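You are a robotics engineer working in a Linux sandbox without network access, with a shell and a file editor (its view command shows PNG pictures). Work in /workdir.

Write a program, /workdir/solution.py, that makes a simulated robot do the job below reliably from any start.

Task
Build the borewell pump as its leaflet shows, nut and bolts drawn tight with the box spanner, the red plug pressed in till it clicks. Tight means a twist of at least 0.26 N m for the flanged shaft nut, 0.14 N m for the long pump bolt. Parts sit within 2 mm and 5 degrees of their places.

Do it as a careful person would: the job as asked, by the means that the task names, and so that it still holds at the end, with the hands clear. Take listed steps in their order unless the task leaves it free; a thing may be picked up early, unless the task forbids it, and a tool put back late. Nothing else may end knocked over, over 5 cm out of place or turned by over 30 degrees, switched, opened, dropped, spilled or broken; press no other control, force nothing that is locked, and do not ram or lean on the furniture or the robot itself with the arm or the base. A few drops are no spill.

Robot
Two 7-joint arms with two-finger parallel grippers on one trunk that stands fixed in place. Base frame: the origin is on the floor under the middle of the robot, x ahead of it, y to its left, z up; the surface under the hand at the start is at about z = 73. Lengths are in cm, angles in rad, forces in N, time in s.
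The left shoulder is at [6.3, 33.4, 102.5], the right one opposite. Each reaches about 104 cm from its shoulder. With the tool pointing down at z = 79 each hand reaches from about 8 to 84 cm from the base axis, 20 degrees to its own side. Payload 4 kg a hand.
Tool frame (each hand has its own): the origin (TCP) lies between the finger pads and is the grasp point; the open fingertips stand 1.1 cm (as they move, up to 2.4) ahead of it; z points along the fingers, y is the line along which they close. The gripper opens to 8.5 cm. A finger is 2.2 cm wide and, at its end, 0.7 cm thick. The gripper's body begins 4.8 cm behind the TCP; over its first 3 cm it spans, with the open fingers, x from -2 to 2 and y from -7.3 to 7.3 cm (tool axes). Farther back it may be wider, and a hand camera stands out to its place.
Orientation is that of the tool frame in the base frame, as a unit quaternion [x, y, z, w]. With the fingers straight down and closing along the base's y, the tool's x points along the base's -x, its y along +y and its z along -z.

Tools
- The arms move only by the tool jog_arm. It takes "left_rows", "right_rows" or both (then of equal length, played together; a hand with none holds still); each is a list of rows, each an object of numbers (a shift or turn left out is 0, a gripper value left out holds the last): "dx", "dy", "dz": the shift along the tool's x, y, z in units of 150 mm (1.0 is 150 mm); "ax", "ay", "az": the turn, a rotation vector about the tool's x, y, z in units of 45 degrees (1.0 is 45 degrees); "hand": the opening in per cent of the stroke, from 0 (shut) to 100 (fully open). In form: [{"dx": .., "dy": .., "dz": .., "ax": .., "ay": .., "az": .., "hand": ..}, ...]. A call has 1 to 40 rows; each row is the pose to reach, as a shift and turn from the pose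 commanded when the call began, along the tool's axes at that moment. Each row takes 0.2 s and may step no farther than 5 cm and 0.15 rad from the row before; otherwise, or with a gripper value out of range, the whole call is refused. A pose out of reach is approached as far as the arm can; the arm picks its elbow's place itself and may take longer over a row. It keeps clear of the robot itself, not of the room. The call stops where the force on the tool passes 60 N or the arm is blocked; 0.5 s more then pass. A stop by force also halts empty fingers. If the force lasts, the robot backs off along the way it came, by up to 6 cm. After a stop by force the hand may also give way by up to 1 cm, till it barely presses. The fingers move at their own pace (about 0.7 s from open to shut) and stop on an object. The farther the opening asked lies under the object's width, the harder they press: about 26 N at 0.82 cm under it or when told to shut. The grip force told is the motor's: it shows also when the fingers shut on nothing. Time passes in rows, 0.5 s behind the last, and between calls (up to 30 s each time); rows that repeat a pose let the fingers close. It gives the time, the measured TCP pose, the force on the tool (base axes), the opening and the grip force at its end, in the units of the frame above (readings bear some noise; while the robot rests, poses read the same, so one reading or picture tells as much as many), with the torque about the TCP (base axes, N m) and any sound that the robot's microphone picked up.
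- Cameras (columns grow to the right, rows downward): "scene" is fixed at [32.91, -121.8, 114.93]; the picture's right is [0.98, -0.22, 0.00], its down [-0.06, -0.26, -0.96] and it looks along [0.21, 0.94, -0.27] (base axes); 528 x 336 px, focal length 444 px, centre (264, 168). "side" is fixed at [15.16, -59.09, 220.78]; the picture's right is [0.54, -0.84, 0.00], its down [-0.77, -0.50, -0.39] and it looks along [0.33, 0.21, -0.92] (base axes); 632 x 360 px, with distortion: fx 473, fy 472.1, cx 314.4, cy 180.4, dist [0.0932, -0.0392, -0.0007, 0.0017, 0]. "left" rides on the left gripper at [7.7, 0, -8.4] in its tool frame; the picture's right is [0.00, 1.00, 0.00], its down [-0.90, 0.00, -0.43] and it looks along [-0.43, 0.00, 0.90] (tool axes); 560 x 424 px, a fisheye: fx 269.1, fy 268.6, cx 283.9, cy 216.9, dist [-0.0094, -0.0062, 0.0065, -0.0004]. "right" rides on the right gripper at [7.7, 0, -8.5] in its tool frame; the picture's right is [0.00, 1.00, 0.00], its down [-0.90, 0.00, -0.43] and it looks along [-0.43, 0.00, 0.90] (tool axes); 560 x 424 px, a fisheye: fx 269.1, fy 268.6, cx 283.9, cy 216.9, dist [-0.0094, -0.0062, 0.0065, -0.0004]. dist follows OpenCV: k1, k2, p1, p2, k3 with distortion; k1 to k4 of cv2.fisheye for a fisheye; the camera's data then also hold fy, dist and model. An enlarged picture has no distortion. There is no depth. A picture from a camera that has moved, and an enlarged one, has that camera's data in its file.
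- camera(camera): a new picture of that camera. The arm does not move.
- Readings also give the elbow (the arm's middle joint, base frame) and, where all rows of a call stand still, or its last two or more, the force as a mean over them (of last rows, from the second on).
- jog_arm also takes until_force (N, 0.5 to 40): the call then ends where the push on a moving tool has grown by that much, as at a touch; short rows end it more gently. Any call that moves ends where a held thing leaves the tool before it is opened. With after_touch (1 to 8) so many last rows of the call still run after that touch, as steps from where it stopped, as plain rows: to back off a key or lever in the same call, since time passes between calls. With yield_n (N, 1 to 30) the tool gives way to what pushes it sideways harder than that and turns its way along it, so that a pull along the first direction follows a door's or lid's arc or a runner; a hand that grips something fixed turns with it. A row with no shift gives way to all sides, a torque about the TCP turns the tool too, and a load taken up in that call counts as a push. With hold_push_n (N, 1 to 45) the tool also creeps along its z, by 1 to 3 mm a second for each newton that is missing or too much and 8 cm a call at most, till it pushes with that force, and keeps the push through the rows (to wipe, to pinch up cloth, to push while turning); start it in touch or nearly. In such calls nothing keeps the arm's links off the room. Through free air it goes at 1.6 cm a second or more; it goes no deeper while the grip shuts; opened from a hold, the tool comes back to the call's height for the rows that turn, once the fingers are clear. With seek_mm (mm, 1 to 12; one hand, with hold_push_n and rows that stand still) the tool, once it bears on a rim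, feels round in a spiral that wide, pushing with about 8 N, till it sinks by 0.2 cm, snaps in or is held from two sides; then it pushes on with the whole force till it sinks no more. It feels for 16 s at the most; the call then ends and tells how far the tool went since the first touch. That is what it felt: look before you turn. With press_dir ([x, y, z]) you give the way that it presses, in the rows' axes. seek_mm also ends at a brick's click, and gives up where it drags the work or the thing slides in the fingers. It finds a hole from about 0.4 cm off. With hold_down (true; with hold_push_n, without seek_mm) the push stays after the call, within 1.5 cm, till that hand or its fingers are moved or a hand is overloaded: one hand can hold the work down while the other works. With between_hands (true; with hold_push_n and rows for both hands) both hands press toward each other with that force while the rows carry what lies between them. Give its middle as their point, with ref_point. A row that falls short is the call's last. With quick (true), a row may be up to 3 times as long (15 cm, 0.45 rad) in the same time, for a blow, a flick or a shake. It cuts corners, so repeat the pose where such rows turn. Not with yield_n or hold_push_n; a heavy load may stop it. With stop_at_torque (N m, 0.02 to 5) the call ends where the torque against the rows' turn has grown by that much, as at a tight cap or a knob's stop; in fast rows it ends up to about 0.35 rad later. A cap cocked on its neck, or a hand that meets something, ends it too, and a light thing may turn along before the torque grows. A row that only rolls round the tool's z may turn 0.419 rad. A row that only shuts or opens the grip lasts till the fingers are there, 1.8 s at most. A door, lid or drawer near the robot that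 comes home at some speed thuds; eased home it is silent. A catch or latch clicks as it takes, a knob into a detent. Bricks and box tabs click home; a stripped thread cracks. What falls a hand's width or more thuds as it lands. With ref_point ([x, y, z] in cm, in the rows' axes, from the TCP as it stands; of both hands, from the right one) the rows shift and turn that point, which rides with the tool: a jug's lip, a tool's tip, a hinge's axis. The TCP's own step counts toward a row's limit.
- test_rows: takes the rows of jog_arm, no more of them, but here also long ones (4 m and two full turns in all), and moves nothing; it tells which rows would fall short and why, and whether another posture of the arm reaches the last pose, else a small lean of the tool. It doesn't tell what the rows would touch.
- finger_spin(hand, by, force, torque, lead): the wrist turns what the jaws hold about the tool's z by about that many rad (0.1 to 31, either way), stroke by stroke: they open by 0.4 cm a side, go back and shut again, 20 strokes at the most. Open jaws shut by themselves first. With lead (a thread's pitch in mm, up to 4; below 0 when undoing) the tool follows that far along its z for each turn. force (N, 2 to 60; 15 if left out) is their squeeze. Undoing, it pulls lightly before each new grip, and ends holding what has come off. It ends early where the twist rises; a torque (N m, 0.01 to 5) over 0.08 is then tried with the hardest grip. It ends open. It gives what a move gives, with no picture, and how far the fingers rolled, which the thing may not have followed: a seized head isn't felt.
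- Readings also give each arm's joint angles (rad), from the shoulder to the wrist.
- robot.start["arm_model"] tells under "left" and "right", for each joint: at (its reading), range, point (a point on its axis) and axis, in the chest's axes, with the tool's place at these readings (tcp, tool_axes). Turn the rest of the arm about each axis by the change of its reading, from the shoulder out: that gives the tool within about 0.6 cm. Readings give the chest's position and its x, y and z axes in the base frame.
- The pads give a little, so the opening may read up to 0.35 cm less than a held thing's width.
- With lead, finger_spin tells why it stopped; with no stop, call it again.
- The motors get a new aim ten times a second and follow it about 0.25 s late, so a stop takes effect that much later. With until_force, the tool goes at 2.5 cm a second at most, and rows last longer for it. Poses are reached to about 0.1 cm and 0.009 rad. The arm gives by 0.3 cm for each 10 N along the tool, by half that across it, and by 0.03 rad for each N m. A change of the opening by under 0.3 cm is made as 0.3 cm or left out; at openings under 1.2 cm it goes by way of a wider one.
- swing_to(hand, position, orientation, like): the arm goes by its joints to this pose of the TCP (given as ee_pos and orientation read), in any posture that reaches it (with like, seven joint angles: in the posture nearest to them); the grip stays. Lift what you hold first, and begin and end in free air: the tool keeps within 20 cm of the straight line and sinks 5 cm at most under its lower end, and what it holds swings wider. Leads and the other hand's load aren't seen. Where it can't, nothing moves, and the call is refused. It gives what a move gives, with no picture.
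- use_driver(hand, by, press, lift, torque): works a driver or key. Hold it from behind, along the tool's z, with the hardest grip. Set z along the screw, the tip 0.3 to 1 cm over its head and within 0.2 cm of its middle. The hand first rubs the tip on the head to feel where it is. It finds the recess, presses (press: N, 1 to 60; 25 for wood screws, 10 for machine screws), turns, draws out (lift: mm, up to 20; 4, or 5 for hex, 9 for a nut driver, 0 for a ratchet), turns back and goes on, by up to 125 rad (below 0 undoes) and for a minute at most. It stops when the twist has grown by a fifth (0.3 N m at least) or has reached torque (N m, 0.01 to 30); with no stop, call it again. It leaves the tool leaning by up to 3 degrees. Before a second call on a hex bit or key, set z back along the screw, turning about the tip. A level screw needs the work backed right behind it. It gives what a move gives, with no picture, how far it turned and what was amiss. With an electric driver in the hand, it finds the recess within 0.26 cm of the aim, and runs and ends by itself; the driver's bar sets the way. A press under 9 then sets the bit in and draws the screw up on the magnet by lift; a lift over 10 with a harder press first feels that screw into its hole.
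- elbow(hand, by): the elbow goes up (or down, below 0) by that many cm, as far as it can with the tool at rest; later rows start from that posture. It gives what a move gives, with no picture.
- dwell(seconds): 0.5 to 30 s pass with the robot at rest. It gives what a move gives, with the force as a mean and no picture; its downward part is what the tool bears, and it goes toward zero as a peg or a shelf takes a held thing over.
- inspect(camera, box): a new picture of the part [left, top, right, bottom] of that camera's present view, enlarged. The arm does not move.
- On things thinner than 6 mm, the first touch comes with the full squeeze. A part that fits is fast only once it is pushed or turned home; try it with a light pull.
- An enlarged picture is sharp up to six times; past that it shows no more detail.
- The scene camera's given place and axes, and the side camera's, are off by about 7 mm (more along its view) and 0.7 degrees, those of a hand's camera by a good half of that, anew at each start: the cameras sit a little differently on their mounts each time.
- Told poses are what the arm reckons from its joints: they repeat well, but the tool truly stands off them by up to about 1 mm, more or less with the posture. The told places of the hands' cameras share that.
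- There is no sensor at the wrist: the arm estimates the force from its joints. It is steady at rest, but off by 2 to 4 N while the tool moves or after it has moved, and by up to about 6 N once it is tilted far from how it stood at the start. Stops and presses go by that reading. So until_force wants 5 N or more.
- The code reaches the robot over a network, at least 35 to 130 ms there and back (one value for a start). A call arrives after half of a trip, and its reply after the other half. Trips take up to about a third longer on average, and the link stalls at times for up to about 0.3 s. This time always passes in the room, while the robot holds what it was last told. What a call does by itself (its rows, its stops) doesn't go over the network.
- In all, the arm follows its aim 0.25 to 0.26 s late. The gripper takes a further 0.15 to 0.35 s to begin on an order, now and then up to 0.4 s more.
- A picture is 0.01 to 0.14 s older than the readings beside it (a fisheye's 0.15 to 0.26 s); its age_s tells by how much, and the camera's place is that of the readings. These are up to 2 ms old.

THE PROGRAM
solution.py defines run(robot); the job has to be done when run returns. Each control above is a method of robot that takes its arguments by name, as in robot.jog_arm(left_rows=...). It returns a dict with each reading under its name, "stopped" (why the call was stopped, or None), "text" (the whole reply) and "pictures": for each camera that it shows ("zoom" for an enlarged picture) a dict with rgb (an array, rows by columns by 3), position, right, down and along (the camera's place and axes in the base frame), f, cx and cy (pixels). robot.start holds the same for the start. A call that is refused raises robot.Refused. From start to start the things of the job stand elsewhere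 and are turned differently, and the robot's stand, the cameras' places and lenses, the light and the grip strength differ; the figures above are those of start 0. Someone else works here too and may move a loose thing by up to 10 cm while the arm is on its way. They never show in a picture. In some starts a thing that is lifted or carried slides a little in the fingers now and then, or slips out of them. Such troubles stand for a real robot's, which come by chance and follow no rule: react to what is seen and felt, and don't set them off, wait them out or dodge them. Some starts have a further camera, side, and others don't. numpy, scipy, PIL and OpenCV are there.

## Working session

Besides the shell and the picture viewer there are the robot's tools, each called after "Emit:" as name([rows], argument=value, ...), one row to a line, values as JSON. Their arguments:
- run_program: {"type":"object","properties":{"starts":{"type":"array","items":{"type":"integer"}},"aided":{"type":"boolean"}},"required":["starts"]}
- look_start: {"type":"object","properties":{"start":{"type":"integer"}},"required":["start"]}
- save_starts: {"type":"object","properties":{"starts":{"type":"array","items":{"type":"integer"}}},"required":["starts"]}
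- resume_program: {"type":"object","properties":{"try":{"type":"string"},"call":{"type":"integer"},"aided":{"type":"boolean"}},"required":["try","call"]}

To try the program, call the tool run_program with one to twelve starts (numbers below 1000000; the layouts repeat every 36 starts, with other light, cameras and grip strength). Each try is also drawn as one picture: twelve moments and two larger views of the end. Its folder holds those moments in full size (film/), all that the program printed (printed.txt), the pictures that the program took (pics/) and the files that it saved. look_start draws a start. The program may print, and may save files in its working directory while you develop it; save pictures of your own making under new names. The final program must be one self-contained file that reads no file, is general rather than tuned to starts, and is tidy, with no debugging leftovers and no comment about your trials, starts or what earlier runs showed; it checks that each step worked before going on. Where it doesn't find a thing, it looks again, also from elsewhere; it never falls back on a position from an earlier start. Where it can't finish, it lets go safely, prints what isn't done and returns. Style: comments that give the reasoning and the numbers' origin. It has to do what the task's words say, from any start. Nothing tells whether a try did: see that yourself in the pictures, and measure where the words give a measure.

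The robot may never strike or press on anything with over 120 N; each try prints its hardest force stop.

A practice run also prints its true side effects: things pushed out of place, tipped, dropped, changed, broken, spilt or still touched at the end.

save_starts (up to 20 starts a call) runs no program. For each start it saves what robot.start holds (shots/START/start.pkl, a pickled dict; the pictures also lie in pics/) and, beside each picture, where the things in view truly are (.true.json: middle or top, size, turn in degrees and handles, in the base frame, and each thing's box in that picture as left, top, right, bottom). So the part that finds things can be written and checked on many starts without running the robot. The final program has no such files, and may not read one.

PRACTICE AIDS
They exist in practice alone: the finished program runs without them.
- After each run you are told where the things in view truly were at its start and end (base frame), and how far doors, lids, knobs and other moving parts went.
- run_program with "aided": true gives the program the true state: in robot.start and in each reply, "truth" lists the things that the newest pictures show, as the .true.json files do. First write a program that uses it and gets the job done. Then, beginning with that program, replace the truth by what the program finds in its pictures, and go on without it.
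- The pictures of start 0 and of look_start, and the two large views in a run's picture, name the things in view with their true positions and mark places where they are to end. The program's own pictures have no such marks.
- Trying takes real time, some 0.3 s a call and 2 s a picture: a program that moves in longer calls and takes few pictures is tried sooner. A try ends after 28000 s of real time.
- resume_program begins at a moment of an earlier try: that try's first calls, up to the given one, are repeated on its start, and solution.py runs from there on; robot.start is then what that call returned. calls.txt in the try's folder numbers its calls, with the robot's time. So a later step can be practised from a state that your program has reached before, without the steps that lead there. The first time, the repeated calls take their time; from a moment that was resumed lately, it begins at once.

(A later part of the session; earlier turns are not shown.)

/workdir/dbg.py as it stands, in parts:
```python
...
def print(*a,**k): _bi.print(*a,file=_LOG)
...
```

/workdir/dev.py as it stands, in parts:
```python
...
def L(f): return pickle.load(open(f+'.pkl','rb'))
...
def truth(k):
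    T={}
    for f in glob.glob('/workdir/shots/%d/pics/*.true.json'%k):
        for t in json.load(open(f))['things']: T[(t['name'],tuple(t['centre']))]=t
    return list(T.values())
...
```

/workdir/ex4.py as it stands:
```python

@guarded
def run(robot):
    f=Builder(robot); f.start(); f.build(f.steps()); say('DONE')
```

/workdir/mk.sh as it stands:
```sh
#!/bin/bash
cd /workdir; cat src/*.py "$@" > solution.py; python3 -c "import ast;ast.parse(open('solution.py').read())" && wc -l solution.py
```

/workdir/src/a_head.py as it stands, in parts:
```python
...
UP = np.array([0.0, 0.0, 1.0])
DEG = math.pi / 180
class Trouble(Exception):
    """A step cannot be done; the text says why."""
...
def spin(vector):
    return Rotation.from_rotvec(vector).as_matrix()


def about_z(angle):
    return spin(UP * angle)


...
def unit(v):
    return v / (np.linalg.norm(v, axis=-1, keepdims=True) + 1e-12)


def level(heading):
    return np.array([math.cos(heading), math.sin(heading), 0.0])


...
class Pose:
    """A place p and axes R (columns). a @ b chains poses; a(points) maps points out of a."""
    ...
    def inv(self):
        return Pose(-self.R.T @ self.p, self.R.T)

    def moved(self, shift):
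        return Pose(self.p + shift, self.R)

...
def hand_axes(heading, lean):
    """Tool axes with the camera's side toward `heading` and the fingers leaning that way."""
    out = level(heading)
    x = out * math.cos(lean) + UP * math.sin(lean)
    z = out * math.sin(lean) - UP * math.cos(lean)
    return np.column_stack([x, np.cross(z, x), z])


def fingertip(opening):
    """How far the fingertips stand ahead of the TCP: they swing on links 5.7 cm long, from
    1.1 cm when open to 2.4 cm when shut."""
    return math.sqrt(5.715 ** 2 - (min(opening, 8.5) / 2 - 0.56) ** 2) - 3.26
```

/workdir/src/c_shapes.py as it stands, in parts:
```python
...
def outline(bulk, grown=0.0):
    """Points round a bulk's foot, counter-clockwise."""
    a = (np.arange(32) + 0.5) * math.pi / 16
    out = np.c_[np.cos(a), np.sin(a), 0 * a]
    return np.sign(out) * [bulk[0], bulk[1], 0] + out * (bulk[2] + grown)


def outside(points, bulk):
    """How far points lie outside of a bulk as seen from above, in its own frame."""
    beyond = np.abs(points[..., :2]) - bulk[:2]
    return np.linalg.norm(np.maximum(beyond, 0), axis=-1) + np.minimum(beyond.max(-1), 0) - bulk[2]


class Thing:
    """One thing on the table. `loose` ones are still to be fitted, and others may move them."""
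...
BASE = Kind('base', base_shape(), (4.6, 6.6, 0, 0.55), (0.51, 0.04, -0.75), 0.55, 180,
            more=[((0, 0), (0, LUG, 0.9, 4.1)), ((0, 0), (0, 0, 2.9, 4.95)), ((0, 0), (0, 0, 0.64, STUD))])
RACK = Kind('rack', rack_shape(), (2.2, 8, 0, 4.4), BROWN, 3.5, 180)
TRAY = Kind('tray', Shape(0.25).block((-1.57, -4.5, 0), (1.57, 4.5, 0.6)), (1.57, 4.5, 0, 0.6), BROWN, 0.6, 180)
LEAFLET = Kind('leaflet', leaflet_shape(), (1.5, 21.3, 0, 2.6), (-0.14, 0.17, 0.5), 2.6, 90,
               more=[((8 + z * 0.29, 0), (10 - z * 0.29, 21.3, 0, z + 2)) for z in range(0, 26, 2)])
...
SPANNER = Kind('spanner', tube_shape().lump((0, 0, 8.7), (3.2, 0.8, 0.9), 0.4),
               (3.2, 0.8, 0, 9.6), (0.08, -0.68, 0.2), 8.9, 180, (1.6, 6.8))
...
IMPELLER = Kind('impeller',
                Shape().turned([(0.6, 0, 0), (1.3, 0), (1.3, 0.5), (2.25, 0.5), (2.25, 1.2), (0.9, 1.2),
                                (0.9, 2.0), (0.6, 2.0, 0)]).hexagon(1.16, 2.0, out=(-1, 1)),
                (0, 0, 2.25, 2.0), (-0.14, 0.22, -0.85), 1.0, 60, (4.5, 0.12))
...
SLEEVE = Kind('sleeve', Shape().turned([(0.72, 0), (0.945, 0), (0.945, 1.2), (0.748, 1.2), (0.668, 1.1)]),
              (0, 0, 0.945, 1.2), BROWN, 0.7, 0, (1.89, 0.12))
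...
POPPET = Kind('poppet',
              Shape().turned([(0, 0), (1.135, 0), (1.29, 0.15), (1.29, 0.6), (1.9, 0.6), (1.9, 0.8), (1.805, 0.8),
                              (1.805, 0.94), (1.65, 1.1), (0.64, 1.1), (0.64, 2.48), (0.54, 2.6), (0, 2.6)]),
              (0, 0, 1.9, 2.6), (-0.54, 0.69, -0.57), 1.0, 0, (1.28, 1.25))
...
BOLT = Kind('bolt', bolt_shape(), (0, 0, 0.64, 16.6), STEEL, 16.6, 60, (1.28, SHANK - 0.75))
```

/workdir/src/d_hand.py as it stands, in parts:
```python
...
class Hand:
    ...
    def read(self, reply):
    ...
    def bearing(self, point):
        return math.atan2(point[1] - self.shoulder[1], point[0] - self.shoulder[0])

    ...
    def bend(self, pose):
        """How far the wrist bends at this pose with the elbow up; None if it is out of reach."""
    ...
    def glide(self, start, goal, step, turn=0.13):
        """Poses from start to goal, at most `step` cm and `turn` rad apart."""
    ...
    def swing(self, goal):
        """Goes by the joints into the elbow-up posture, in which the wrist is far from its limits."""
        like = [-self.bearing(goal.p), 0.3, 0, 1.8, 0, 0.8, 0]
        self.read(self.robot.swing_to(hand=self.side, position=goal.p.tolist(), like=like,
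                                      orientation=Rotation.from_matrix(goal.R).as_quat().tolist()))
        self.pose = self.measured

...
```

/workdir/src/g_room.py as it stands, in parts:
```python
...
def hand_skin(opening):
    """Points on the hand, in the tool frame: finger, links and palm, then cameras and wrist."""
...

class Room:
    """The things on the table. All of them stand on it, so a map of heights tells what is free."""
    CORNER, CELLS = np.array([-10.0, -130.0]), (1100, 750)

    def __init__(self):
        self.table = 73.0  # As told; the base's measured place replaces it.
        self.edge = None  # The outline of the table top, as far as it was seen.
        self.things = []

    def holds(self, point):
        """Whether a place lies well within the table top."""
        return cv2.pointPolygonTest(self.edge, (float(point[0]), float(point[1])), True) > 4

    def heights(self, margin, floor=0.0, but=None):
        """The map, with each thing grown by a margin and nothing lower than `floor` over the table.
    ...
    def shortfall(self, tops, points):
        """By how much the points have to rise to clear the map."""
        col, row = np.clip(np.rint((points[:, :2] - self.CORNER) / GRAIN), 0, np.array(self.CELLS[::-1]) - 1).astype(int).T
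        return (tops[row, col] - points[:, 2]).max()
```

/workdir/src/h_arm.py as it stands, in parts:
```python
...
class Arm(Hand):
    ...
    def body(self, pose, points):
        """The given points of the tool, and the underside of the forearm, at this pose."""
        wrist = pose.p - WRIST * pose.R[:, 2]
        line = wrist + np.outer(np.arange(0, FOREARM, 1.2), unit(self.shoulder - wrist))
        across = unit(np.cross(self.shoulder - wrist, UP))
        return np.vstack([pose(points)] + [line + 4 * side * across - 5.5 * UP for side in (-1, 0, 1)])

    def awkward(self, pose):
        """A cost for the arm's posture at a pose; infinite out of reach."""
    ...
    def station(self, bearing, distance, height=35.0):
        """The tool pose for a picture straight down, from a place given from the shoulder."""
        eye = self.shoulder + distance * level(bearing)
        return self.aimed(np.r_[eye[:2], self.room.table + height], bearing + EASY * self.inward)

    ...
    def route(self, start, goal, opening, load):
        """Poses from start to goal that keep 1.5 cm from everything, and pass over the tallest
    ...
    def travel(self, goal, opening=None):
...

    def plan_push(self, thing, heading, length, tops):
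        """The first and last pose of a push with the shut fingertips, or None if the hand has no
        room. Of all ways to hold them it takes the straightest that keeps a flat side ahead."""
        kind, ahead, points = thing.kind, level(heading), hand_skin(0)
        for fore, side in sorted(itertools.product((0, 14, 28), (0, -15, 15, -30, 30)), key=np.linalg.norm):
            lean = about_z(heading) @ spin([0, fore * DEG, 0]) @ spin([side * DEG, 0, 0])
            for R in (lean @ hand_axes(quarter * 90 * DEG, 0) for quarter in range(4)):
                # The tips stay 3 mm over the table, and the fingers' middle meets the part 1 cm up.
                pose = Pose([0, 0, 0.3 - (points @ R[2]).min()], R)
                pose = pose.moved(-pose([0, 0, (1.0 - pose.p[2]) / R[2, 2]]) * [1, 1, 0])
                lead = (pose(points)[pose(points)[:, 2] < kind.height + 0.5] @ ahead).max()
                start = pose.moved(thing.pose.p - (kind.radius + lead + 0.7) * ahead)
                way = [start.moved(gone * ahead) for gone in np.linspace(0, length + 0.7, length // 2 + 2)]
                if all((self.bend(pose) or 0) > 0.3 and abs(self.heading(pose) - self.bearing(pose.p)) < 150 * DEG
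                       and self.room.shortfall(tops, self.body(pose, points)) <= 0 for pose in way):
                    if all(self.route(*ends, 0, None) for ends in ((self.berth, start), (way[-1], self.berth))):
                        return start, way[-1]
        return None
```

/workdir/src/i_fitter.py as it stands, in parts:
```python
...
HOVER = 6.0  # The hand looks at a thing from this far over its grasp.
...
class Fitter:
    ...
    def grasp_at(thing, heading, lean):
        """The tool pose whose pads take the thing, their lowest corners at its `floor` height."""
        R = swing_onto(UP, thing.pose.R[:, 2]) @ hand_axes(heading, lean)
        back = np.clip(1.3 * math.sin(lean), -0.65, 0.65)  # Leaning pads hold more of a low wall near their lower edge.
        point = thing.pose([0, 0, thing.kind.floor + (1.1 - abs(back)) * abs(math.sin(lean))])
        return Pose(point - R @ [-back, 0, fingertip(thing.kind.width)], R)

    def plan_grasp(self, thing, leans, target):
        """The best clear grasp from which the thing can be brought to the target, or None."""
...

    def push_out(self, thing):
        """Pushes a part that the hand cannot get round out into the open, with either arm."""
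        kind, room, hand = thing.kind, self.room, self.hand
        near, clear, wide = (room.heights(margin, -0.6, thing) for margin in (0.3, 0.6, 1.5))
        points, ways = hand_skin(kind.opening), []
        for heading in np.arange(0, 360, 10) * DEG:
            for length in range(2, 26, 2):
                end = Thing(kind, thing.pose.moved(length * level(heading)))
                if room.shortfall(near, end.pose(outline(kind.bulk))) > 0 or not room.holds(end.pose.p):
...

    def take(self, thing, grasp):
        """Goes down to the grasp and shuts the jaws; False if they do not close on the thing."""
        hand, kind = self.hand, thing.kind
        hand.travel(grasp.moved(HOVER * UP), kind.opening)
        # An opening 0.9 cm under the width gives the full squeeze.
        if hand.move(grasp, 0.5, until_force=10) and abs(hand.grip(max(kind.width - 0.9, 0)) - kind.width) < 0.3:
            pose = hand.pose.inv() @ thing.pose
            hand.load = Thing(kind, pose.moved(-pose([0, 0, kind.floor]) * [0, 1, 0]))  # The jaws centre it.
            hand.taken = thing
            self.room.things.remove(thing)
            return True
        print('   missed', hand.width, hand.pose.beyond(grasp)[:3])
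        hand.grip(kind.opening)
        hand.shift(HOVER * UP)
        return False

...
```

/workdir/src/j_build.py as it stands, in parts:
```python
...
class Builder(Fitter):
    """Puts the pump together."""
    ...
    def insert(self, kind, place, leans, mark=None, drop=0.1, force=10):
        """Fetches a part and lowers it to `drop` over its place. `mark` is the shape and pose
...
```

```bash
cd /workdir && cat dev.py && cat t4.py && cat lg.sh rs.sh ov.py && ls runs | tail -5 && ls shots | tr '\n' ' '
```

```text
import pickle, glob, json, sys, os, time
import numpy as np, cv2
np.set_printoptions(precision=3,suppress=True,linewidth=160)
for f in sorted(glob.glob('/workdir/src/*.py')): exec(compile(open(f).read(),f,'exec'))
def L(f): return pickle.load(open(f+'.pkl','rb'))
def overlay(view,shape,pose,gain=1.0,up=1,col=(0,255,0),im=None):
    if im is None:
        im=(255*(view.rgb/255.)**(1/gain)).astype(np.uint8)
        im=cv2.resize(im,None,fx=up,fy=up,interpolation=cv2.INTER_CUBIC)
    pts,_=view.edge_points(shape,pose)
    for u,v in (view.project(pose(pts))+0.5)*up-0.5:
        cv2.circle(im,(int(round(u*8)),int(round(v*8))),7,col,-1,cv2.LINE_AA,3)
    return im
def tile(ims,cols,out):
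    h=max(i.shape[0] for i in ims); w=max(i.shape[1] for i in ims); R=(len(ims)+cols-1)//cols
    S=np.zeros((h*R,w*cols,3),np.uint8)
    for k,i in enumerate(ims): S[(k//cols)*h:(k//cols)*h+i.shape[0],(k%cols)*w:(k%cols)*w+i.shape[1]]=i
    cv2.imwrite(out,S[...,::-1])
def label(im,t): cv2.putText(im,t,(4,14),0,0.5,(255,255,0),1,cv2.LINE_AA); return im
def P6(x): return Pose(x[:3],spin(x[3:]))
def bundle(pics,build,D,poses,pose_of,pose_sig,fix0=None,fix_sig=(.4,.4,.4,.007,.007,.007),dsig=0.15,fixed=(),tool_sig=(.03,.0005),reach=(0.12,0.08,0.05,0.03,0.02,0.02),tools=None,verbose=True):
    "dims D (dict), object poses (list), pose_of[view]; returns D,poses,fix,views"
    keys=[k for k in D if k not in fixed]; D=dict(D); D0=dict(D); fix=fix0 or Pose([0,0,0])
    nv=len(pics); err=[Pose([0,0,0]) for _ in pics]
    sig=np.r_[fix_sig,np.tile(pose_sig,len(poses)) if np.ndim(pose_sig)==1 else np.ravel(pose_sig),np.tile([tool_sig[0]]*3+[tool_sig[1]]*3,nv),[dsig]*len(keys)]
    tot=np.zeros(len(sig)); views=[View(p,None,*(tools[i] if tools else ())) for i,p in enumerate(pics)]
    def state(x):
        f=fix@P6(x[:6]); ps=[Pose(p.p+x[6+6*i:9+6*i],spin(x[9+6*i:12+6*i])@p.R) for i,p in enumerate(poses)]
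        o=6+6*len(poses); es=[e@P6(x[o+6*i:o+6*i+6]) for i,e in enumerate(err)]
        d=dict(D); d.update({k:D[k]+x[o+6*nv+i] for i,k in enumerate(keys)})
        return f,ps,es,d
    for rc in reach:
        s=build(D); obs=[]
        for i,v in enumerate(views):
            v.cam=v.told@fix@err[i]; pose=poses[pose_of[i]]
            idx=np.nonzero(~s.hides(s.off,pose.inv()(v.cam.p))&v.shows(pose(s.pts)))[0]
            R=max(1.6,rc*v.scale(pose(s.pts[idx].mean(0))))
            uv,n=v.normals(pose,s.pts[idx],s.tan[idx]); m,w=v.match(uv,n,R,max(1.0,round(R/2.5)/2))
            obs.append((idx,uv+n*m[:,None],n,w,R/2.5))
        def res(x,dims=False):
            f,ps,es,d=state(x); pts=build(d).pts if dims else s.pts
            if len(pts)!=len(s.pts): return None
            return np.concatenate([((v.project(ps[pose_of[i]](pts[o[0]]),v.told@f@es[i])-o[1])*o[2]).sum(1) for i,(v,o) in enumerate(zip(views,obs))])
        r0=res(tot*0); Jm=np.zeros((len(r0),len(sig)))
        for j in range(len(sig)):
            if sig[j]>0:
                for e in (1e-5,-1e-5):
                    x=np.zeros(len(sig)); x[j]=e; r=res(x,j>=len(sig)-len(keys))
                    if r is not None: Jm[:,j]=(r-r0)/e*sig[j]; break
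        W=np.concatenate([o[3] for o in obs]); G=np.concatenate([np.full(len(o[3]),o[4]) for o in obs]); st=np.zeros(len(sig))
        for _ in range(5):
            w=W/(1+((r0+Jm@st)/G)**2)/G**2/10
            H=Jm.T@(Jm*w[:,None])+np.eye(len(sig))
            st=np.linalg.solve(H,-Jm.T@(w*r0)-tot)
        tot+=st; fix,poses,err,D=state(st*sig); left=r0+Jm@st
    sd=np.sqrt(np.diag(np.linalg.inv(H)))*sig
    for i,v in enumerate(views): v.cam=v.told@fix@err[i]
    if verbose:
        print('score %.2f'%(W*np.exp(-(left/1.6/G)**2)).mean(),'fix',fix.p,Rotation.from_matrix(fix.R).as_rotvec()/DEG,'sd',sd[:3],sd[3:6]/DEG)
        print({k:round(D[k],3) for k in D}); print('  sd',{k:round(sd[len(sig)-len(keys)+i],3) for i,k in enumerate(keys) if sd[len(sig)-len(keys)+i]>0.015})
    return D,poses,fix,views,err
np.set_printoptions(legacy='1.25')
def rect(view,O,U,V,ur,vr,s=100,gain=1.0,step=0.5):
    u=np.arange(ur[0],ur[1],1/s); v=np.arange(vr[1],vr[0],-1/s)
    P=np.array(O,float)+u[None,:,None]*np.array(U,float)+v[:,None,None]*np.array(V,float)
    im=cv2.remap(view.rgb,view.project(P).astype(np.float32),None,cv2.INTER_CUBIC)
    if gain!=1: im=(255*(im/255.)**(1/gain)).astype(np.uint8)
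    o=im.copy()
    for g in np.arange(np.ceil(ur[0]/step)*step,ur[1],step):
        x=int(round((g-ur[0])*s)); cv2.line(o,(x,0),(x,len(v)),(0,255,255),1)
    for g in np.arange(np.ceil(vr[0]/step)*step,vr[1],step):
        y=int(round((vr[1]-g)*s)); cv2.line(o,(0,y),(len(u),y),(0,255,255),1)
    im=cv2.addWeighted(im,0.75,o,0.25,0)
    for g in np.arange(np.ceil(ur[0]/step/2)*step*2,ur[1],step*2): cv2.putText(im,'%g'%g,(int((g-ur[0])*s)+2,10),0,0.35,(255,0,255),1)
    for g in np.arange(np.ceil(vr[0]/step/2)*step*2,vr[1],step*2): cv2.putText(im,'%g'%g,(2,int((vr[1]-g)*s)-2),0,0.35,(255,0,255),1)
    return im
def ray(view,uv):
    x=(np.array(uv,float)-view.centre)/view.f
    return unit(view.cam.R@np.r_[x,1])
def tri(*obs):
    A=0;b=0
    for v,uv in obs:
        d=ray(v,uv); M=np.eye(3)-np.outer(d,d); A=A+M; b=b+M@v.cam.p
    return np.linalg.solve(A,b)
def onz(v,uv,z):
    d=ray(v,uv); return v.cam.p+d*(z-v.cam.p[2])/d[2]
def LV(f):
    d=pickle.load(open(f if f.endswith('.pkl') else f+'.pkl','rb')); v=View.__new__(View); v.screen=None; v.__dict__.update(d); v.soft={}; v.fields={}
    for k in ('told','cam','tool'):
        if d[k] is not None: setattr(v,k,Pose(*d[k]))
    return v
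def truth(k):
    T={}
    for f in glob.glob('/workdir/shots/%d/pics/*.true.json'%k):
        for t in json.load(open(f))['things']: T[(t['name'],tuple(t['centre']))]=t
    return list(T.values())
def RD(r):
    r=str(r); return glob.glob('/workdir/runs/%03d_*%s'%(int(r.split('.')[0]),r.split('.')[1] if '.' in r else ''))[0]
def VW(r,n): return LV(RD(r)+'/v%04d'%n)
def FT(r,n,name):
    _,p,R,gp,gR=pickle.load(open(RD(r)+'/f%04d_%s.pkl'%(n,name),'rb')); return Pose(p,R),Pose(gp,gR)
def dd(a,b): return (a.beyond(b)/np.repeat([1,DEG],3)).round(2)
def CK(r,n):
    import base64,zlib
    K={k:v for k,v in globals().items() if isinstance(v,Kind)}
    def dec(x):
        if isinstance(x,list): return [dec(v) for v in x]
        if x[0]=='K': return K[x[1]]
        if x[0]=='V': return x[1]
        if x[0]=='D': return {dec(k):dec(v) for k,v in x[1]}
        c=globals()['Builder' if x[1]=='Fitter' else x[1]]; o=c.__new__(c); o.__dict__.update({k:dec(v) for k,v in x[2].items()}); return o
    f=dec(pickle.loads(zlib.decompress(base64.b64decode(open(RD(r)+'/ck%d.txt'%n).read())))[1]); f.hand.room=f.room
    if hasattr(f,'left'): f.left.room=f.room
    return f
from t3 import *
f=offline(0); r=f.robot; b=Pose([57.5,-25,73]); rack=b@Pose([14.52,23.53,0])
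def scene(ly=-27,lx=79.3):
    f.room.things=[Thing(BASE,b),Thing(RACK,rack),Thing(TRAY,b@Pose([6.2,19,0])),Thing(LEAFLET,Pose([lx,ly,73])),Thing(SPANNER,rack@Pose([0,-4.7,0]))]+[Thing(BOLT,rack@Pose([0,y,.4])) for y in (1.7,6.2)]
scene(); M=(0.15,0.5,1.0,1.5,2.0); maps=[f.room.heights(m,-.6) for m in M]
H={'R':f.hand,'L':Hand(r,'left')}
if __name__=='__main__':
  for kind,x,y in ((SLEEVE,79.2,6.7),(IMPELLER,76.7,13.9),(SLEEVE,89,3.1),(POPPET,84.2,-.4),(IMPELLER,81.2,-.1),(POPPET,77.5,10.9),(SLEEVE,77.4,1.2),(SLEEVE,75,14.8),(IMPELLER,79.1,10.3),(IMPELLER,80.7,7.8),(IMPELLER,82.4,2.1),(IMPELLER,87.3,8),(SLEEVE,81.7,-1),(IMPELLER,79,-1),(SLEEVE,77,-3),(SLEEVE,91,-2)):
    th=Thing(kind,Pose([x,y,73])); pts=np.vstack([hand_skin(kind.width+1.6),hand_skin(kind.width)]); out=''
    for n,h in H.items():
        f.hand=h; best={}
        for lean in range(10,71,5):
            for hd in range(-110,111,5):
                g=f.grasp_at(th,hd*DEG,lean*DEG)
                if h.bend(g) is None or h.bend(g.moved(3*UP)) is None: continue
                P=f.body(g,pts); ok=0
                for m,t in zip(M,maps):
                    if f.room.shortfall(t,P)>0: break
                    ok=m
                if ok: best.setdefault(ok,[]).append((lean,hd))
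        out+=' | '+n+' '+' '.join('%.1f:%d%s'%(m,len(best[m]),best[m][0]) for m in sorted(best)[::-1][:2])
    print(kind.name[:4],x,y,out)
#!/bin/bash
d=$(ls -d /workdir/runs/$(printf %03d ${1%%.*})_*$( [[ $1 == *.* ]] && echo start${1##*.}) | head -1); shift
sed -E 's/ sd .*//; s/ +/ /g; s/\[ /[/g; s/ \]/]/g; s/ -?0\. / 0 /g; s/ -?0\. / 0 /g; s/ -?0\.\]/ 0]/' $d/log.txt | sed -E 's/; the commanded pose now[^F]*//; s/\{.hand.: .right.*\} \|//; s/stopped in row ([0-9]+) .right hand.:/STOP r\1/; s/the force on the tool changed by as much as was asked/force /; s/, .press_dir.[^}]*//' | cut -c1-${W:-330} | grep -E "${1:-.}" | tail -${2:-60}
#!/bin/bash
# rs.sh RUN CALL extra.py : builds a solution that resumes from that checkpoint
cd /workdir; d=$(ls -d runs/$(printf %03d ${1%%.*})_*$( [[ $1 == *.* ]] && echo start${1##*.}) | head -1)
echo "_CK='$(cat $d/ck$2.txt)'" > /tmp/ck.py; ./mk.sh dbg.py /tmp/ck.py $3; echo $d
import sys,glob,cv2,numpy as np
d=glob.glob('/workdir/runs/%03d_*%s'%(int(sys.argv[1].split('.')[0]),sys.argv[1].split('.')[1] if '.' in sys.argv[1] else ''))[0]
size=int(sys.argv[2]); ims=[]
import pickle,os
fs=sys.argv[3:] or [f[-8:-4] for f in sorted(glob.glob(d+'/o*.jpg'))]
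for n in fs:
    raw=n.endswith('r'); n=int(n.rstrip('r')); f=d+'/o%04d.jpg'%n
    im=cv2.imread(f) if os.path.exists(f) and not raw else pickle.load(open(d+'/v%04d.pkl'%n,'rb'))['rgb'][...,::-1].copy()
    im=cv2.resize(im,(size,size*im.shape[0]//im.shape[1]),interpolation=cv2.INTER_AREA); im=cv2.copyMakeBorder(im,0,size-im.shape[0],0,0,0); cv2.putText(im,str(n),(3,14),0,.5,(0,255,255),1); ims.append(im)
c=min(len(ims),max(1,1260//size)); ims+=[0*ims[0]]*(-len(ims)%c)
cv2.imwrite('/workdir/v/a.png',np.vstack([np.hstack(ims[i:i+c]) for i in range(0,len(ims),c)]))
041_start7
042_start7
043_start7
044_start7
045_start7
0 1 10 11 12 13 14 15 16 17 18 19 2 20 21 22 23 24 25 3 4 5 6 7 8 9 
```

```bash
cd /workdir && cat > t5.py <<'EOF'
exec(open('/workdir/dev.py').read())
class R_:
    class Refused(Exception): pass
def offline(k):
    r=R_(); r.start=L('/workdir/shots/%d/start'%k); f=Builder(r)
    f.room.edge=np.float32([[20,-90],[96,-90],[96,40],[20,40]]).reshape(-1,1,2)
    f.hand.pose=f.hand.station(0,50,42)
    return f
b=Pose([57.5,-25,73]); rack=b@Pose([14.52,23.53,0])
def scene(f,ly=-27,lx=79.3):
    f.base=b; f.rack=rack
    f.room.things=[Thing(BASE,b),Thing(RACK,rack),Thing(TRAY,b@Pose([6.2,19,0])),Thing(LEAFLET,Pose([lx,ly,73])),Thing(SPANNER,rack@Pose([0,-4.6,0.4],about_z(0)),True)]+[Thing(BOLT,rack@Pose([0,y,.4]),True) for y in (1.7,6.2)]
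if __name__=='__main__':
    f=offline(0); scene(f)
    for th in f.room.things[4:]:
        t=time.time(); g=f.plan_grasp(th,(-20,-25,-30,-35,-40),b@Pose([0,4,21])); print(th.kind.name,g is not None,time.time()-t)
    class Stop(Exception): pass
    def tr(*a): raise Stop
    f.hand.travel=tr; f.left.travel=tr
    for kind,x,y in ((SLEEVE,79.2,6.7),(IMPELLER,76.7,13.9),(SLEEVE,89,3.1),(POPPET,84.2,-.4),(IMPELLER,81.2,-.1),(POPPET,77.5,10.9),(SLEEVE,77.4,1.2),(SLEEVE,75,14.8),(IMPELLER,79.1,10.3),(IMPELLER,80.7,7.8),(IMPELLER,82.4,2.1),(IMPELLER,87.3,8),(SLEEVE,81.7,-1),(IMPELLER,79,-1),(SLEEVE,77,-3),(SLEEVE,91,-2)):
        scene(f); th=Thing(kind,Pose([x,y,73]),True); f.room.things.append(th); t=time.time()
        g=f.plan_grasp(th,LEANS,b@Pose([0,0,15.5])); t1=time.time()
        if g is None:
            try: f.push_out(th)
            except Stop: pass
            except Trouble as e: print('TROUBLE',e)
        print(kind.name,x,y,g is not None,'%.1f %.1f'%(t1-t,time.time()-t1))
EOF
python3 t5.py
```

```text
   plan spanner cost 4.3 lean -40 turn 157
spanner True 0.06922149658203125
   plan bolt cost 2.5 lean -25 turn 150
bolt True 0.29561877250671387
   plan bolt cost 3.0 lean -30 turn 150
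bolt True 0.32949209213256836
   push left sleeve [79.2  6.7 73. ] 140 14 [ 0.181 -0.49  -0.853]
sleeve 79.2 6.7 False 0.2 1.2
   plan impeller cost 2.8 lean 30 turn -10
impeller 76.7 13.9 True 0.2 0.0
   push left sleeve [89.   3.1 73. ] 90 24 [ 0.5  -0.21 -0.84]
sleeve 89 3.1 False 0.1 2.9
   push left poppet [84.2 -0.4 73. ] 190 4 [ 0.487 -0.422 -0.765]
poppet 84.2 -0.4 False 0.2 4.8
   push left impeller [81.2 -0.1 73. ] 170 2 [ 0.314 -0.563 -0.765]
impeller 81.2 -0.1 False 0.2 4.7
   plan poppet cost 5.5 lean 50 turn -51
poppet 77.5 10.9 True 0.3 0.0
TROUBLE the sleeve cannot be reached
sleeve 77.4 1.2 False 0.2 8.1
   plan sleeve cost 1.8 lean 30 turn -20
sleeve 75 14.8 True 0.2 0.0
   push left impeller [79.1 10.3 73. ] 100 6 [ 0.082 -0.462 -0.883]
impeller 79.1 10.3 False 0.2 0.5
   push left impeller [80.7  7.8 73. ] 120 10 [ 0.235 -0.407 -0.883]
impeller 80.7 7.8 False 0.2 1.0
   push left impeller [82.4  2.1 73. ] 170 4 [ 0.314 -0.563 -0.765]
impeller 82.4 2.1 False 0.2 3.2
   plan impeller cost 5.3 lean 40 turn 20
impeller 87.3 8 True 0.2 0.0
TROUBLE the sleeve cannot be reached
sleeve 81.7 -1 False 0.2 7.6
   push left impeller [79. -1. 73.] 170 2 [ 0.314 -0.563 -0.765]
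impeller 79 -1 False 0.2 3.5
TROUBLE the sleeve cannot be reached
sleeve 77 -3 False 0.2 5.7
TROUBLE the sleeve cannot be reached
sleeve 91 -2 False 0.1 4.8
```

```bash
cd /workdir && python3 - <<'EOF'
import re
p='src/h_arm.py'; s=open(p).read()
i=s.index('    def plan_push(')
s=s[:i]+'''    def can_push(self, start, goal, tops):
        """Whether the shut hand has room and reach for this straight push, and for the ways to and from it."""
        if not all((self.bend(pose) or 0) > 0.3 and abs(self.heading(pose) - self.bearing(pose.p)) < 150 * DEG
                   for pose in (start, goal)):
            return False
        return (all(self.room.shortfall(tops, self.body(pose, FIST)) <= 0 for pose in [start] + self.glide(start, goal, 1.5))
                and self.route(self.berth, start, 0, None) and self.route(goal, self.berth, 0, None))
'''
open(p,'w').write(s)
p='src/g_room.py'; s=open(p).read()
s=s.replace('''

class Room:''','''

FIST = hand_skin(0)


def pushes(kind):
    """Tool poses from which the shut fingertips push a part, standing at the origin, along x.
    They keep a flat side ahead and may lean over the part; the straightest come first."""
    for fore, side in sorted(itertools.product((0, 15, 30, 40, 50), (0, -12, 12, -24, 24, -36, 36)), key=np.linalg.norm):
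        for quarter in range(4):
            R = spin([0, fore * DEG, 0]) @ spin([side * DEG, 0, 0]) @ hand_axes(quarter * 90 * DEG, 0)
            # The tips stay 3 mm over the table, and the fingers' middle meets the part 1 cm up.
            pose = Pose([0, 0, 0.3 - (FIST @ R[2]).min()], R)
            pose = pose.moved(-pose([0, 0, (1.0 - pose.p[2]) / R[2, 2]]) * [1, 1, 0])
            fist = pose(FIST)
            low = fist[(fist[:, 2] < kind.height + 0.4) & (np.abs(fist[:, 1]) < kind.radius + 0.4)]
            if (np.linalg.norm(low - pose.p, axis=1) < 4.5).all():  # Only the pads may touch it, not their links.
                yield pose.moved([-kind.radius - low[:, 0].max() - RUN_UP, 0, 0])


class Room:''')
s=s.replace('''FIST = hand_skin(0)
''','''FIST = hand_skin(0)
RUN_UP = 0.5  # A push begins this far from the part.
''')
open(p,'w').write(s)
p='src/i_fitter.py'; s=open(p).read()
i=s.index('    def push_out('); j=s.index('    def take(self')
s=s[:i]+'''    def plan_push(self, thing):
        """The arm, first pose and shift of a push that brings a part out into the open."""
        kind, room, hand = thing.kind, self.room, self.hand
        near, clear, wide = (room.heights(margin, -0.6, thing) for margin in (0.25, 0.7, 1.5))
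        points, starts, ways = hand_skin(kind.opening), list(pushes(kind)), []
        for heading in np.arange(0, 360, 10) * DEG:
            ends = []
            for length in range(3, 26, 2):
                end = Thing(kind, thing.pose.moved(length * level(heading)))
                if room.shortfall(near, end.pose(outline(kind.bulk))) > 0 or not room.holds(end.pose.p):
                    break
                grasps = (self.grasp_at(end, hand.bearing(end.pose.p) + turn * DEG, 35 * DEG) for turn in (-20, 10, 40))
                count = sum(hand.awkward(grasp.moved(HOVER * UP)) < math.inf
                            and room.shortfall(wide, hand.body(grasp, points)) <= 0 for grasp in grasps)
                # Where no single push will do, the next best is one toward the robot's middle.
                ends.append((length - 4 * count if count else 50 + np.linalg.norm(end.pose.p[:2] - [50, 30]), length))
            ways += [(cost, length, heading) for cost, length in sorted(ends)[:2]]
        tries = [(cost + extra, length, heading, tops) for cost, length, heading in ways for extra, tops in ((0, clear), (15, near))]
        for _, length, heading, tops in sorted(tries, key=lambda way: way[0]):
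            for start, arm in itertools.product(starts, (self.left, hand)):
                start, shift = Pose(thing.pose.p, about_z(heading)) @ start, (length + RUN_UP) * level(heading)
                if arm.can_push(start, start.moved(shift), tops):
                    print('   push', arm.side, kind.name, thing.pose.p, round(heading / DEG), length, start.R[:, 2], start.R[:, 0], tops is clear, '%.0f' % _)
                    return arm, start, shift
        raise Trouble(f'the {kind.name} cannot be reached')

    def push_out(self, thing):
        """Pushes a part that the hand cannot get round to where it can, with either arm."""
        arm, start, shift = self.plan_push(thing)
        if arm is self.left:
            self.hand.travel(self.hand.berth)
            arm.swing(arm.berth)
        arm.travel(start, 0)
        arm.shift(shift, 0.5, until_force=15)
        thing.pose = thing.pose.moved((arm.pose.p - start.p - RUN_UP * unit(shift)) * [1, 1, 0])
        arm.travel(arm.berth)

'''+s[j:]
open(p,'w').write(s)
EOF
sed -i 's/try: f.push_out(th)/try: f.plan_push(th)/' t5.py; python3 t5.py
```

```text
   plan spanner cost 4.3 lean -40 turn 157
spanner True 0.07677888870239258
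   plan bolt cost 2.5 lean -25 turn 150
bolt True 0.3044464588165283
   plan bolt cost 3.0 lean -30 turn 150
bolt True 0.2816946506500244Traceback (most recent call last):
  File "/workdir/t5.py", line 24, in <module>
    try: f.plan_push(th)
         ~~~~~~~~~~~^^^^
  File "/workdir/src/i_fitter.py", line 142, in plan_push
    points, starts, ways = hand_skin(kind.opening), list(pushes(kind)), []
                                                    ~~~~^^^^^^^^^^^^^^
  File "/workdir/src/g_room.py", line 43, in pushes
    yield pose.moved([-kind.radius - low[:, 0].max() - RUN_UP, 0, 0])
                                     ~~~~~~~~~~~~~^^
    return umr_maximum(a, axis, None, out, keepdims, initial, where)
ValueError: zero-size array to reduction operation maximum which has no identity
```

```bash
cd /workdir && python3 - <<'EOF'
p='src/g_room.py'; s=open(p).read()
i=s.index("            # The tips stay 3 mm"); j=s.index('\n\nclass Room')
s=s[:i]+'''            pose = Pose([0, 0, 0.3 - (FIST @ R[2]).min()], R)  # The hand stays 3 mm over the table.
            pose = pose.moved(-pose([0, 0, (1.0 - pose.p[2]) / R[2, 2]]) * [1, 1, 0])  # Centred 1 cm up.
            x, y, z = pose(FIST).T
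            meets = (z < kind.height + 0.3) & (np.abs(y) < kind.radius + 0.4)
            if FIST[z.argmin(), 2] > 1.5 and FIST[meets, 2].min() > -1.3:  # Only the pads come low, not their links.
                yield pose.moved([-kind.radius - x[meets].max() - RUN_UP, 0, 0])
'''+s[j:]
open(p,'w').write(s)
EOF
python3 t5.py
```

```text
   plan spanner cost 4.3 lean -40 turn 157
spanner True 0.07875919342041016
   plan bolt cost 2.5 lean -25 turn 150
bolt True 0.2984952926635742
   plan bolt cost 3.0 lean -30 turn 150
bolt True 0.2528541088104248
   push left sleeve [79.2  6.7 73. ] 90 9 [ 0.208 -0.629 -0.749] [0.978 0.134 0.159] True 5
sleeve 79.2 6.7 False 0.2 0.5
   plan impeller cost 2.8 lean 30 turn -10
impeller 76.7 13.9 True 0.2 0.0
   push left sleeve [89.   3.1 73. ] 130 15 [ 0.492 -0.587 -0.643] [ 0.413 -0.492  0.766] True 11
sleeve 89 3.1 False 0.1 0.4
   push left poppet [84.2 -0.4 73. ] 170 5 [ 0.41  -0.669 -0.62 ] [ 0.754 -0.133  0.643] False 107
poppet 84.2 -0.4 False 0.2 1.3
   push left impeller [81.2 -0.1 73. ] 140 3 [ 0.275 -0.761 -0.587] [ 0.492 -0.413  0.766] True 90
impeller 81.2 -0.1 False 0.2 0.8
   plan poppet cost 5.5 lean 50 turn -51
poppet 77.5 10.9 True 0.3 0.0
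TROUBLE the sleeve cannot be reached
sleeve 77.4 1.2 False 0.2 3.4
   plan sleeve cost 1.8 lean 30 turn -20
sleeve 75 14.8 True 0.2 0.0
   push left impeller [79.1 10.3 73. ] 70 5 [ 0.028 -0.531 -0.847] [ 0.296  0.814 -0.5  ] True 1
impeller 79.1 10.3 False 0.1 0.5
   push left impeller [80.7  7.8 73. ] 100 9 [ 0.112 -0.633 -0.766] [ 0.133 -0.754  0.643] True 5
impeller 80.7 7.8 False 0.2 0.6
   push left impeller [82.4  2.1 73. ] 110 15 [ 0.22  -0.604 -0.766] [ 0.262 -0.72   0.643] True 11
impeller 82.4 2.1 False 0.2 0.4
   plan impeller cost 5.3 lean 40 turn 20
impeller 87.3 8 True 0.2 0.0
   push left sleeve [81.7 -1.  73. ] 150 5 [ 0.243 -0.819 -0.52 ] [ 0.794  0.475 -0.378] False 105
sleeve 81.7 -1 False 0.2 3.2
TROUBLE the impeller cannot be reached
impeller 79 -1 False 0.2 1.4
TROUBLE the sleeve cannot be reached
sleeve 77 -3 False 0.2 2.6
TROUBLE the sleeve cannot be reached
sleeve 91 -2 False 0.2 1.8
```

```bash
cd /workdir && python3 - <<'EOF'
exec(open('dev.py').read())
for t in truth(0): print({k:v for k,v in t.items() if k not in('box',)}.__repr__()[:170])
EOF
```

```text
{'name': 'fibre thrust washer', 'centre': [63.7, -3.8, 74.7], 'size': [3.0, 3.0, 0.4], 'yaw': -90.0, 'tilt': 0, 'foot_top_z': [74.5, 74.9]}
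{'name': 'black stage impeller', 'centre': [40.2, -0.5, 74.0], 'size': [4.5, 4.5, 2.0], 'yaw': -94.0, 'tilt': 0, 'foot_top_z': [73.0, 75.0]}
{'name': 'cream diffuser bowl', 'centre': [57.6, -49.4, 74.2], 'size': [5.8, 5.8, 2.4], 'yaw': 7.0, 'tilt': 0, 'foot_top_z': [73.0, 75.5]}
{'name': 'black stage impeller', 'centre': [38.3, -24.7, 74.0], 'size': [4.5, 4.5, 2.0], 'yaw': 118.0, 'tilt': 0, 'foot_top_z': [73.0, 75.0]}
{'name': 'cream diffuser bowl', 'centre': [39.7, -43.2, 74.2], 'size': [5.8, 5.8, 2.4], 'yaw': 95.0, 'tilt': 0, 'foot_top_z': [73.0, 75.5]}
{'name': 'black stage impeller', 'centre': [42.0, -15.7, 74.0], 'size': [4.5, 4.5, 2.0], 'yaw': 62.0, 'tilt': 0, 'foot_top_z': [73.0, 75.0]}
{'name': 'cream diffuser bowl', 'centre': [49.1, -42.6, 74.2], 'size': [5.8, 5.8, 2.4], 'yaw': 105.0, 'tilt': 0, 'foot_top_z': [73.0, 75.5]}
{'name': 'black stage impeller', 'centre': [47.3, -4.3, 74.0], 'size': [4.5, 4.5, 2.0], 'yaw': -80.0, 'tilt': 0, 'foot_top_z': [73.0, 75.0]}
{'name': 'cream diffuser bowl', 'centre': [74.3, -61.6, 74.2], 'size': [5.8, 5.8, 2.4], 'yaw': 61.0, 'tilt': 0, 'foot_top_z': [73.0, 75.5]}
{'name': 'bronze shaft sleeve', 'centre': [79.2, 6.7, 73.6], 'size': [1.9, 1.9, 1.2], 'yaw': 149.0, 'tilt': 0, 'foot_top_z': [73.0, 74.2]}
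{'name': 'grey valve body', 'centre': [70.8, -27.1, 74.9], 'size': [5.8, 5.8, 3.8], 'yaw': 45.0, 'tilt': 0, 'foot_top_z': [73.0, 76.9]}
{'name': 'blue valve poppet', 'centre': [53.1, 9.6, 74.3], 'size': [3.8, 3.8, 2.6], 'yaw': 50.0, 'tilt': 0, 'foot_top_z': [73.0, 75.6]}
{'name': 'brass discharge head', 'centre': [67.9, -44.1, 75.1], 'size': [9.5, 5.8, 4.2], 'yaw': 58.0, 'tilt': 0, 'foot_top_z': [73.0, 77.2]}
{'name': 'flanged shaft nut', 'centre': [63.7, -8.5, 74.7], 'size': [1.9, 1.9, 1.0], 'yaw': -90.0, 'tilt': 0, 'foot_top_z': [74.2, 75.2]}
{'name': 'long pump bolt', 'centre': [71.8, 4.5, 81.7], 'size': [1.3, 1.3, 16.6], 'yaw': -90.0, 'tilt': 2, 'foot_top_z': [73.4, 90.0]}
{'name': 'long pump bolt', 'centre': [72.2, 0.4, 81.7], 'size': [1.3, 1.3, 16.6], 'yaw': -90.0, 'tilt': 2, 'foot_top_z': [73.4, 90.0]}
```

View /workdir/start0/pics/000_side.png

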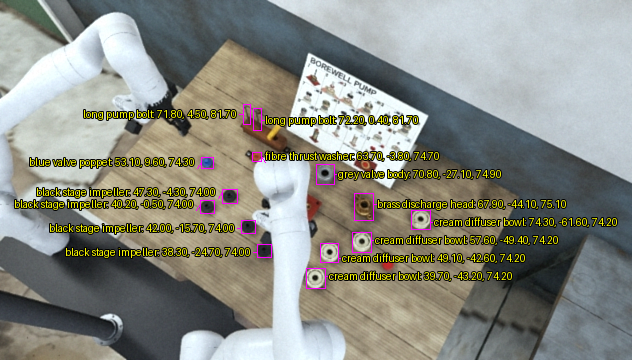

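```bash
cd /workdir && python3 - <<'EOF'
p='src/g_room.py'; s=open(p).read()
i=s.index("def pushes(kind)"); j=s.index('\n\nclass Room')
s=s[:i]+'''def pushes(kind):
    """Tool poses from which the shut fingertips push a part, standing at the origin, along x.
    They keep a flat side ahead and may lean over the part; the straightest come first."""
    pads = FIST[:, 2] > fingertip(0) - 3.7
    for fore, side in sorted(itertools.product((0, 15, 30, 40, 48, 55), (0, -10, 10, -20, 20, -33, 33)), key=np.linalg.norm):
        for quarter in range(4):
            R = spin([0, fore * DEG, 0]) @ spin([side * DEG, 0, 0]) @ hand_axes(quarter * 90 * DEG, 0)
            pose = Pose([0, 0, 0.3 - (FIST @ R[2]).min()], R)  # The hand stays 3 mm over the table.
            pose = pose.moved(-pose([0, 0, (1.0 - pose.p[2]) / R[2, 2]]) * [1, 1, 0])  # Centred 1 cm up.
            x, y, z = pose(FIST).T
            if pads[z.argmin()]:
                touch = x[pads & (z < kind.height + 0.3)].max() + kind.radius  # The part's middle as it is pushed.
                if (np.hypot(x - touch - RUN_UP / 2, y) > kind.radius + RUN_UP)[~pads & (z < kind.height + 0.3)].all():
                    yield pose.moved([-touch - RUN_UP, 0, 0])
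'''+s[j:]
open(p,'w').write(s)
EOF
python3 t5.py
```

```text
   plan spanner cost 4.3 lean -40 turn 157
spanner True 0.054223060607910156
   plan bolt cost 2.5 lean -25 turn 150
bolt True 0.20401334762573242
   plan bolt cost 3.0 lean -30 turn 150
bolt True 0.19786691665649414
   push left sleeve [79.2  6.7 73. ] 90 9 [ 0.174 -0.633 -0.754] [0.985 0.112 0.133] True 5
sleeve 79.2 6.7 False 0.1 0.4
   plan impeller cost 2.8 lean 30 turn -10
impeller 76.7 13.9 True 0.1 0.0
   push left sleeve [89.   3.1 73. ] 130 15 [ 0.478 -0.569 -0.669] [ 0.43  -0.513  0.743] True 11
sleeve 89 3.1 False 0.1 0.3
   push left poppet [84.2 -0.4 73. ] 160 5 [ 0.399 -0.725 -0.561] [ 0.629 -0.229  0.743] True 91
poppet 84.2 -0.4 False 0.1 0.6
   push left impeller [81.2 -0.1 73. ] 150 3 [ 0.267 -0.783 -0.561] [ 0.579 -0.335  0.743] True 90
impeller 81.2 -0.1 False 0.2 1.2
   plan poppet cost 5.5 lean 50 turn -51
poppet 77.5 10.9 True 0.2 0.0
TROUBLE the sleeve cannot be reached
sleeve 77.4 1.2 False 0.1 2.2
   plan sleeve cost 1.8 lean 30 turn -20
sleeve 75 14.8 True 0.1 0.0
   push left impeller [79.1 10.3 73. ] 70 5 [ 0.115 -0.685 -0.72 ] [ 0.262  0.72  -0.643] True 1
impeller 79.1 10.3 False 0.1 0.3
   push left impeller [80.7  7.8 73. ] 90 7 [ 0.174 -0.633 -0.754] [ 0.     0.766 -0.643] True 3
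impeller 80.7 7.8 False 0.1 0.3
   push left impeller [82.4  2.1 73. ] 110 15 [ 0.22  -0.604 -0.766] [-0.262  0.72  -0.643] True 11
impeller 82.4 2.1 False 0.1 0.4
   plan impeller cost 5.3 lean 40 turn 20
impeller 87.3 8 True 0.1 0.0
   push left sleeve [81.7 -1.  73. ] 90 25 [ 0.174 -0.633 -0.754] [ 0.     0.766 -0.643] False 97
sleeve 81.7 -1 False 0.1 1.8
TROUBLE the impeller cannot be reached
impeller 79 -1 False 0.2 0.9
TROUBLE the sleeve cannot be reached
sleeve 77 -3 False 0.1 1.0
TROUBLE the sleeve cannot be reached
sleeve 91 -2 False 0.1 0.8
```

```bash
cd /workdir && cat > /tmp/a.py <<'EOF'
import sys; sys.path.insert(0,'/workdir')
from t5 import *
f=offline(0); scene(f); arm=f.left
for kind,x,y in ((SLEEVE,77.4,1.2),(IMPELLER,79,-1),(SLEEVE,77,-3),(SLEEVE,91,-2)):
  th=Thing(kind,Pose([x,y,73]),True); near=f.room.heights(0.25,-.6); S=list(pushes(kind)); print(kind.name,x,y,len(S))
  out=[]
  for hd in range(0,360,10):
    for s in S:
      st=Pose(th.pose.p,about_z(hd*DEG))@s
      for arm in (f.left,f.hand):
        b=arm.bend(st)
        if b is None: continue
        P=arm.body(st,FIST); sf=f.room.shortfall(near,P)
        if sf<=0:
            n=0
            while n<20 and arm.bend(st.moved(n*level(hd*DEG))) and f.room.shortfall(near,arm.body(st.moved(n*level(hd*DEG)),FIST))<=0: n+=1
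            out.append((n,arm.side[0],hd,round(b,2),round((arm.heading(st)-arm.bearing(st.p))/DEG),st.R[:,2].round(2),bool(arm.route(arm.berth,st,0,None))))
  for o in sorted(out,key=lambda o:-o[0])[:8]: print('  ',o)
EOF
python3 /tmp/a.py
```

```text
sleeve 77.4 1.2 132
   (3, 'l', 140, 1.12, 74, array([ 0.13, -0.82, -0.56]), True)
   (2, 'l', 140, 1.24, 74, array([ 0.06, -0.76, -0.64]), True)
   (2, 'l', 150, 1.14, 156, array([ 0.09, -0.68, -0.73]), True)
   (2, 'l', 150, 1.14, -24, array([ 0.09, -0.68, -0.73]), True)
   (1, 'l', 140, 1.23, -39, array([ 0.06, -0.76, -0.64]), True)
   (1, 'l', 160, 0.89, 165, array([ 0.21, -0.66, -0.73]), True)
   (1, 'l', 160, 0.89, -15, array([ 0.21, -0.66, -0.73]), True)
impeller 79 -1 97
   (4, 'l', 150, 1.04, -28, array([ 0.19, -0.74, -0.64]), True)
   (3, 'l', 200, 1.07, -47, array([ 0.19, -0.51, -0.84]), False)
   (3, 'l', 200, 1.07, 133, array([ 0.19, -0.51, -0.84]), False)
   (2, 'l', 150, 0.92, -31, array([ 0.27, -0.78, -0.56]), True)
   (2, 'l', 150, 0.89, -34, array([ 0.32, -0.82, -0.48]), True)
   (2, 'l', 160, 1.0, -14, array([ 0.21, -0.66, -0.73]), True)
   (2, 'l', 160, 1.01, 94, array([ 0.21, -0.66, -0.73]), True)
   (2, 'l', 170, 0.75, 104, array([ 0.32, -0.61, -0.73]), True)
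sleeve 77 -3 132
sleeve 91 -2 132
   (13, 'l', 150, 0.6, -15, array([ 0.55, -0.52, -0.66]), False)
   (9, 'l', 160, 0.62, -13, array([ 0.54, -0.56, -0.63]), False)
   (9, 'l', 160, 0.46, -15, array([ 0.61, -0.58, -0.54]), True)
   (9, 'l', 170, 0.68, -14, array([ 0.52, -0.64, -0.56]), True)
   (8, 'l', 170, 0.57, -17, array([ 0.58, -0.66, -0.48]), True)
   (8, 'l', 180, 0.63, 111, array([ 0.54, -0.54, -0.64]), True)
   (7, 'l', 180, 0.61, -1, array([ 0.54, -0.54, -0.64]), True)
   (6, 'l', 180, 0.41, -4, array([ 0.62, -0.54, -0.56]), True)
```

```bash
cd /workdir && python3 - <<'EOF'
p='src/i_fitter.py'; s=open(p).read()
s=s.replace('''                # Where no single push will do, the next best is one toward the robot's middle.
                ends.append((length - 4 * count if count else 50 + np.linalg.norm(end.pose.p[:2] - [50, 30]), length))
''','''                # Where no single push will do, the next best is one out of the rack's lee and toward the robot.
                lee = max(10 - outside(self.rack.inv()(end.pose.p), RACK.bulk), 0)
                ends.append((length - 4 * count if count else 4 * lee + np.linalg.norm(end.pose.p[:2] - [30, 30]), length))
''')
open(p,'w').write(s)
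EOF
python3 t5.py | grep -v plan; ./mk.sh dbg.py ex4.py
```

```text
spanner True 0.04788374900817871
bolt True 0.2119004726409912
bolt True 0.2295835018157959
   push left sleeve [79.2  6.7 73. ] 90 9 [ 0.174 -0.633 -0.754] [0.985 0.112 0.133] True 5
sleeve 79.2 6.7 False 0.1 0.4
impeller 76.7 13.9 True 0.1 0.0
   push left sleeve [89.   3.1 73. ] 130 15 [ 0.478 -0.569 -0.669] [ 0.43  -0.513  0.743] True 11
sleeve 89 3.1 False 0.1 0.3
   push left poppet [84.2 -0.4 73. ] 160 3 [ 0.451 -0.528 -0.72 ] [ 0.72  -0.262  0.643] True 71
poppet 84.2 -0.4 False 0.1 1.1
   push left impeller [81.2 -0.1 73. ] 150 3 [ 0.267 -0.783 -0.561] [ 0.579 -0.335  0.743] True 79
impeller 81.2 -0.1 False 0.2 1.6
poppet 77.5 10.9 True 0.3 0.0
TROUBLE the sleeve cannot be reached
sleeve 77.4 1.2 False 0.2 3.1
sleeve 75 14.8 True 0.2 0.0
   push left impeller [79.1 10.3 73. ] 70 5 [ 0.115 -0.685 -0.72 ] [ 0.262  0.72  -0.643] True 1
impeller 79.1 10.3 False 0.1 0.6
   push left impeller [80.7  7.8 73. ] 90 7 [ 0.174 -0.633 -0.754] [ 0.     0.766 -0.643] True 3
impeller 80.7 7.8 False 0.2 0.5
   push left impeller [82.4  2.1 73. ] 110 15 [ 0.22  -0.604 -0.766] [-0.262  0.72  -0.643] True 11
impeller 82.4 2.1 False 0.2 0.4
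impeller 87.3 8 True 0.2 0.0
   push left sleeve [81.7 -1.  73. ] 90 25 [ 0.174 -0.633 -0.754] [ 0.     0.766 -0.643] False 67
sleeve 81.7 -1 False 0.2 1.5
TROUBLE the impeller cannot be reached
impeller 79 -1 False 0.2 1.2
TROUBLE the sleeve cannot be reached
sleeve 77 -3 False 0.2 1.6
   push left sleeve [91. -2. 73.] 160 5 [ 0.606 -0.585 -0.539] [ 0.539 -0.196  0.819] True 64
sleeve 91 -2 False 0.1 0.7
1618 solution.py
```

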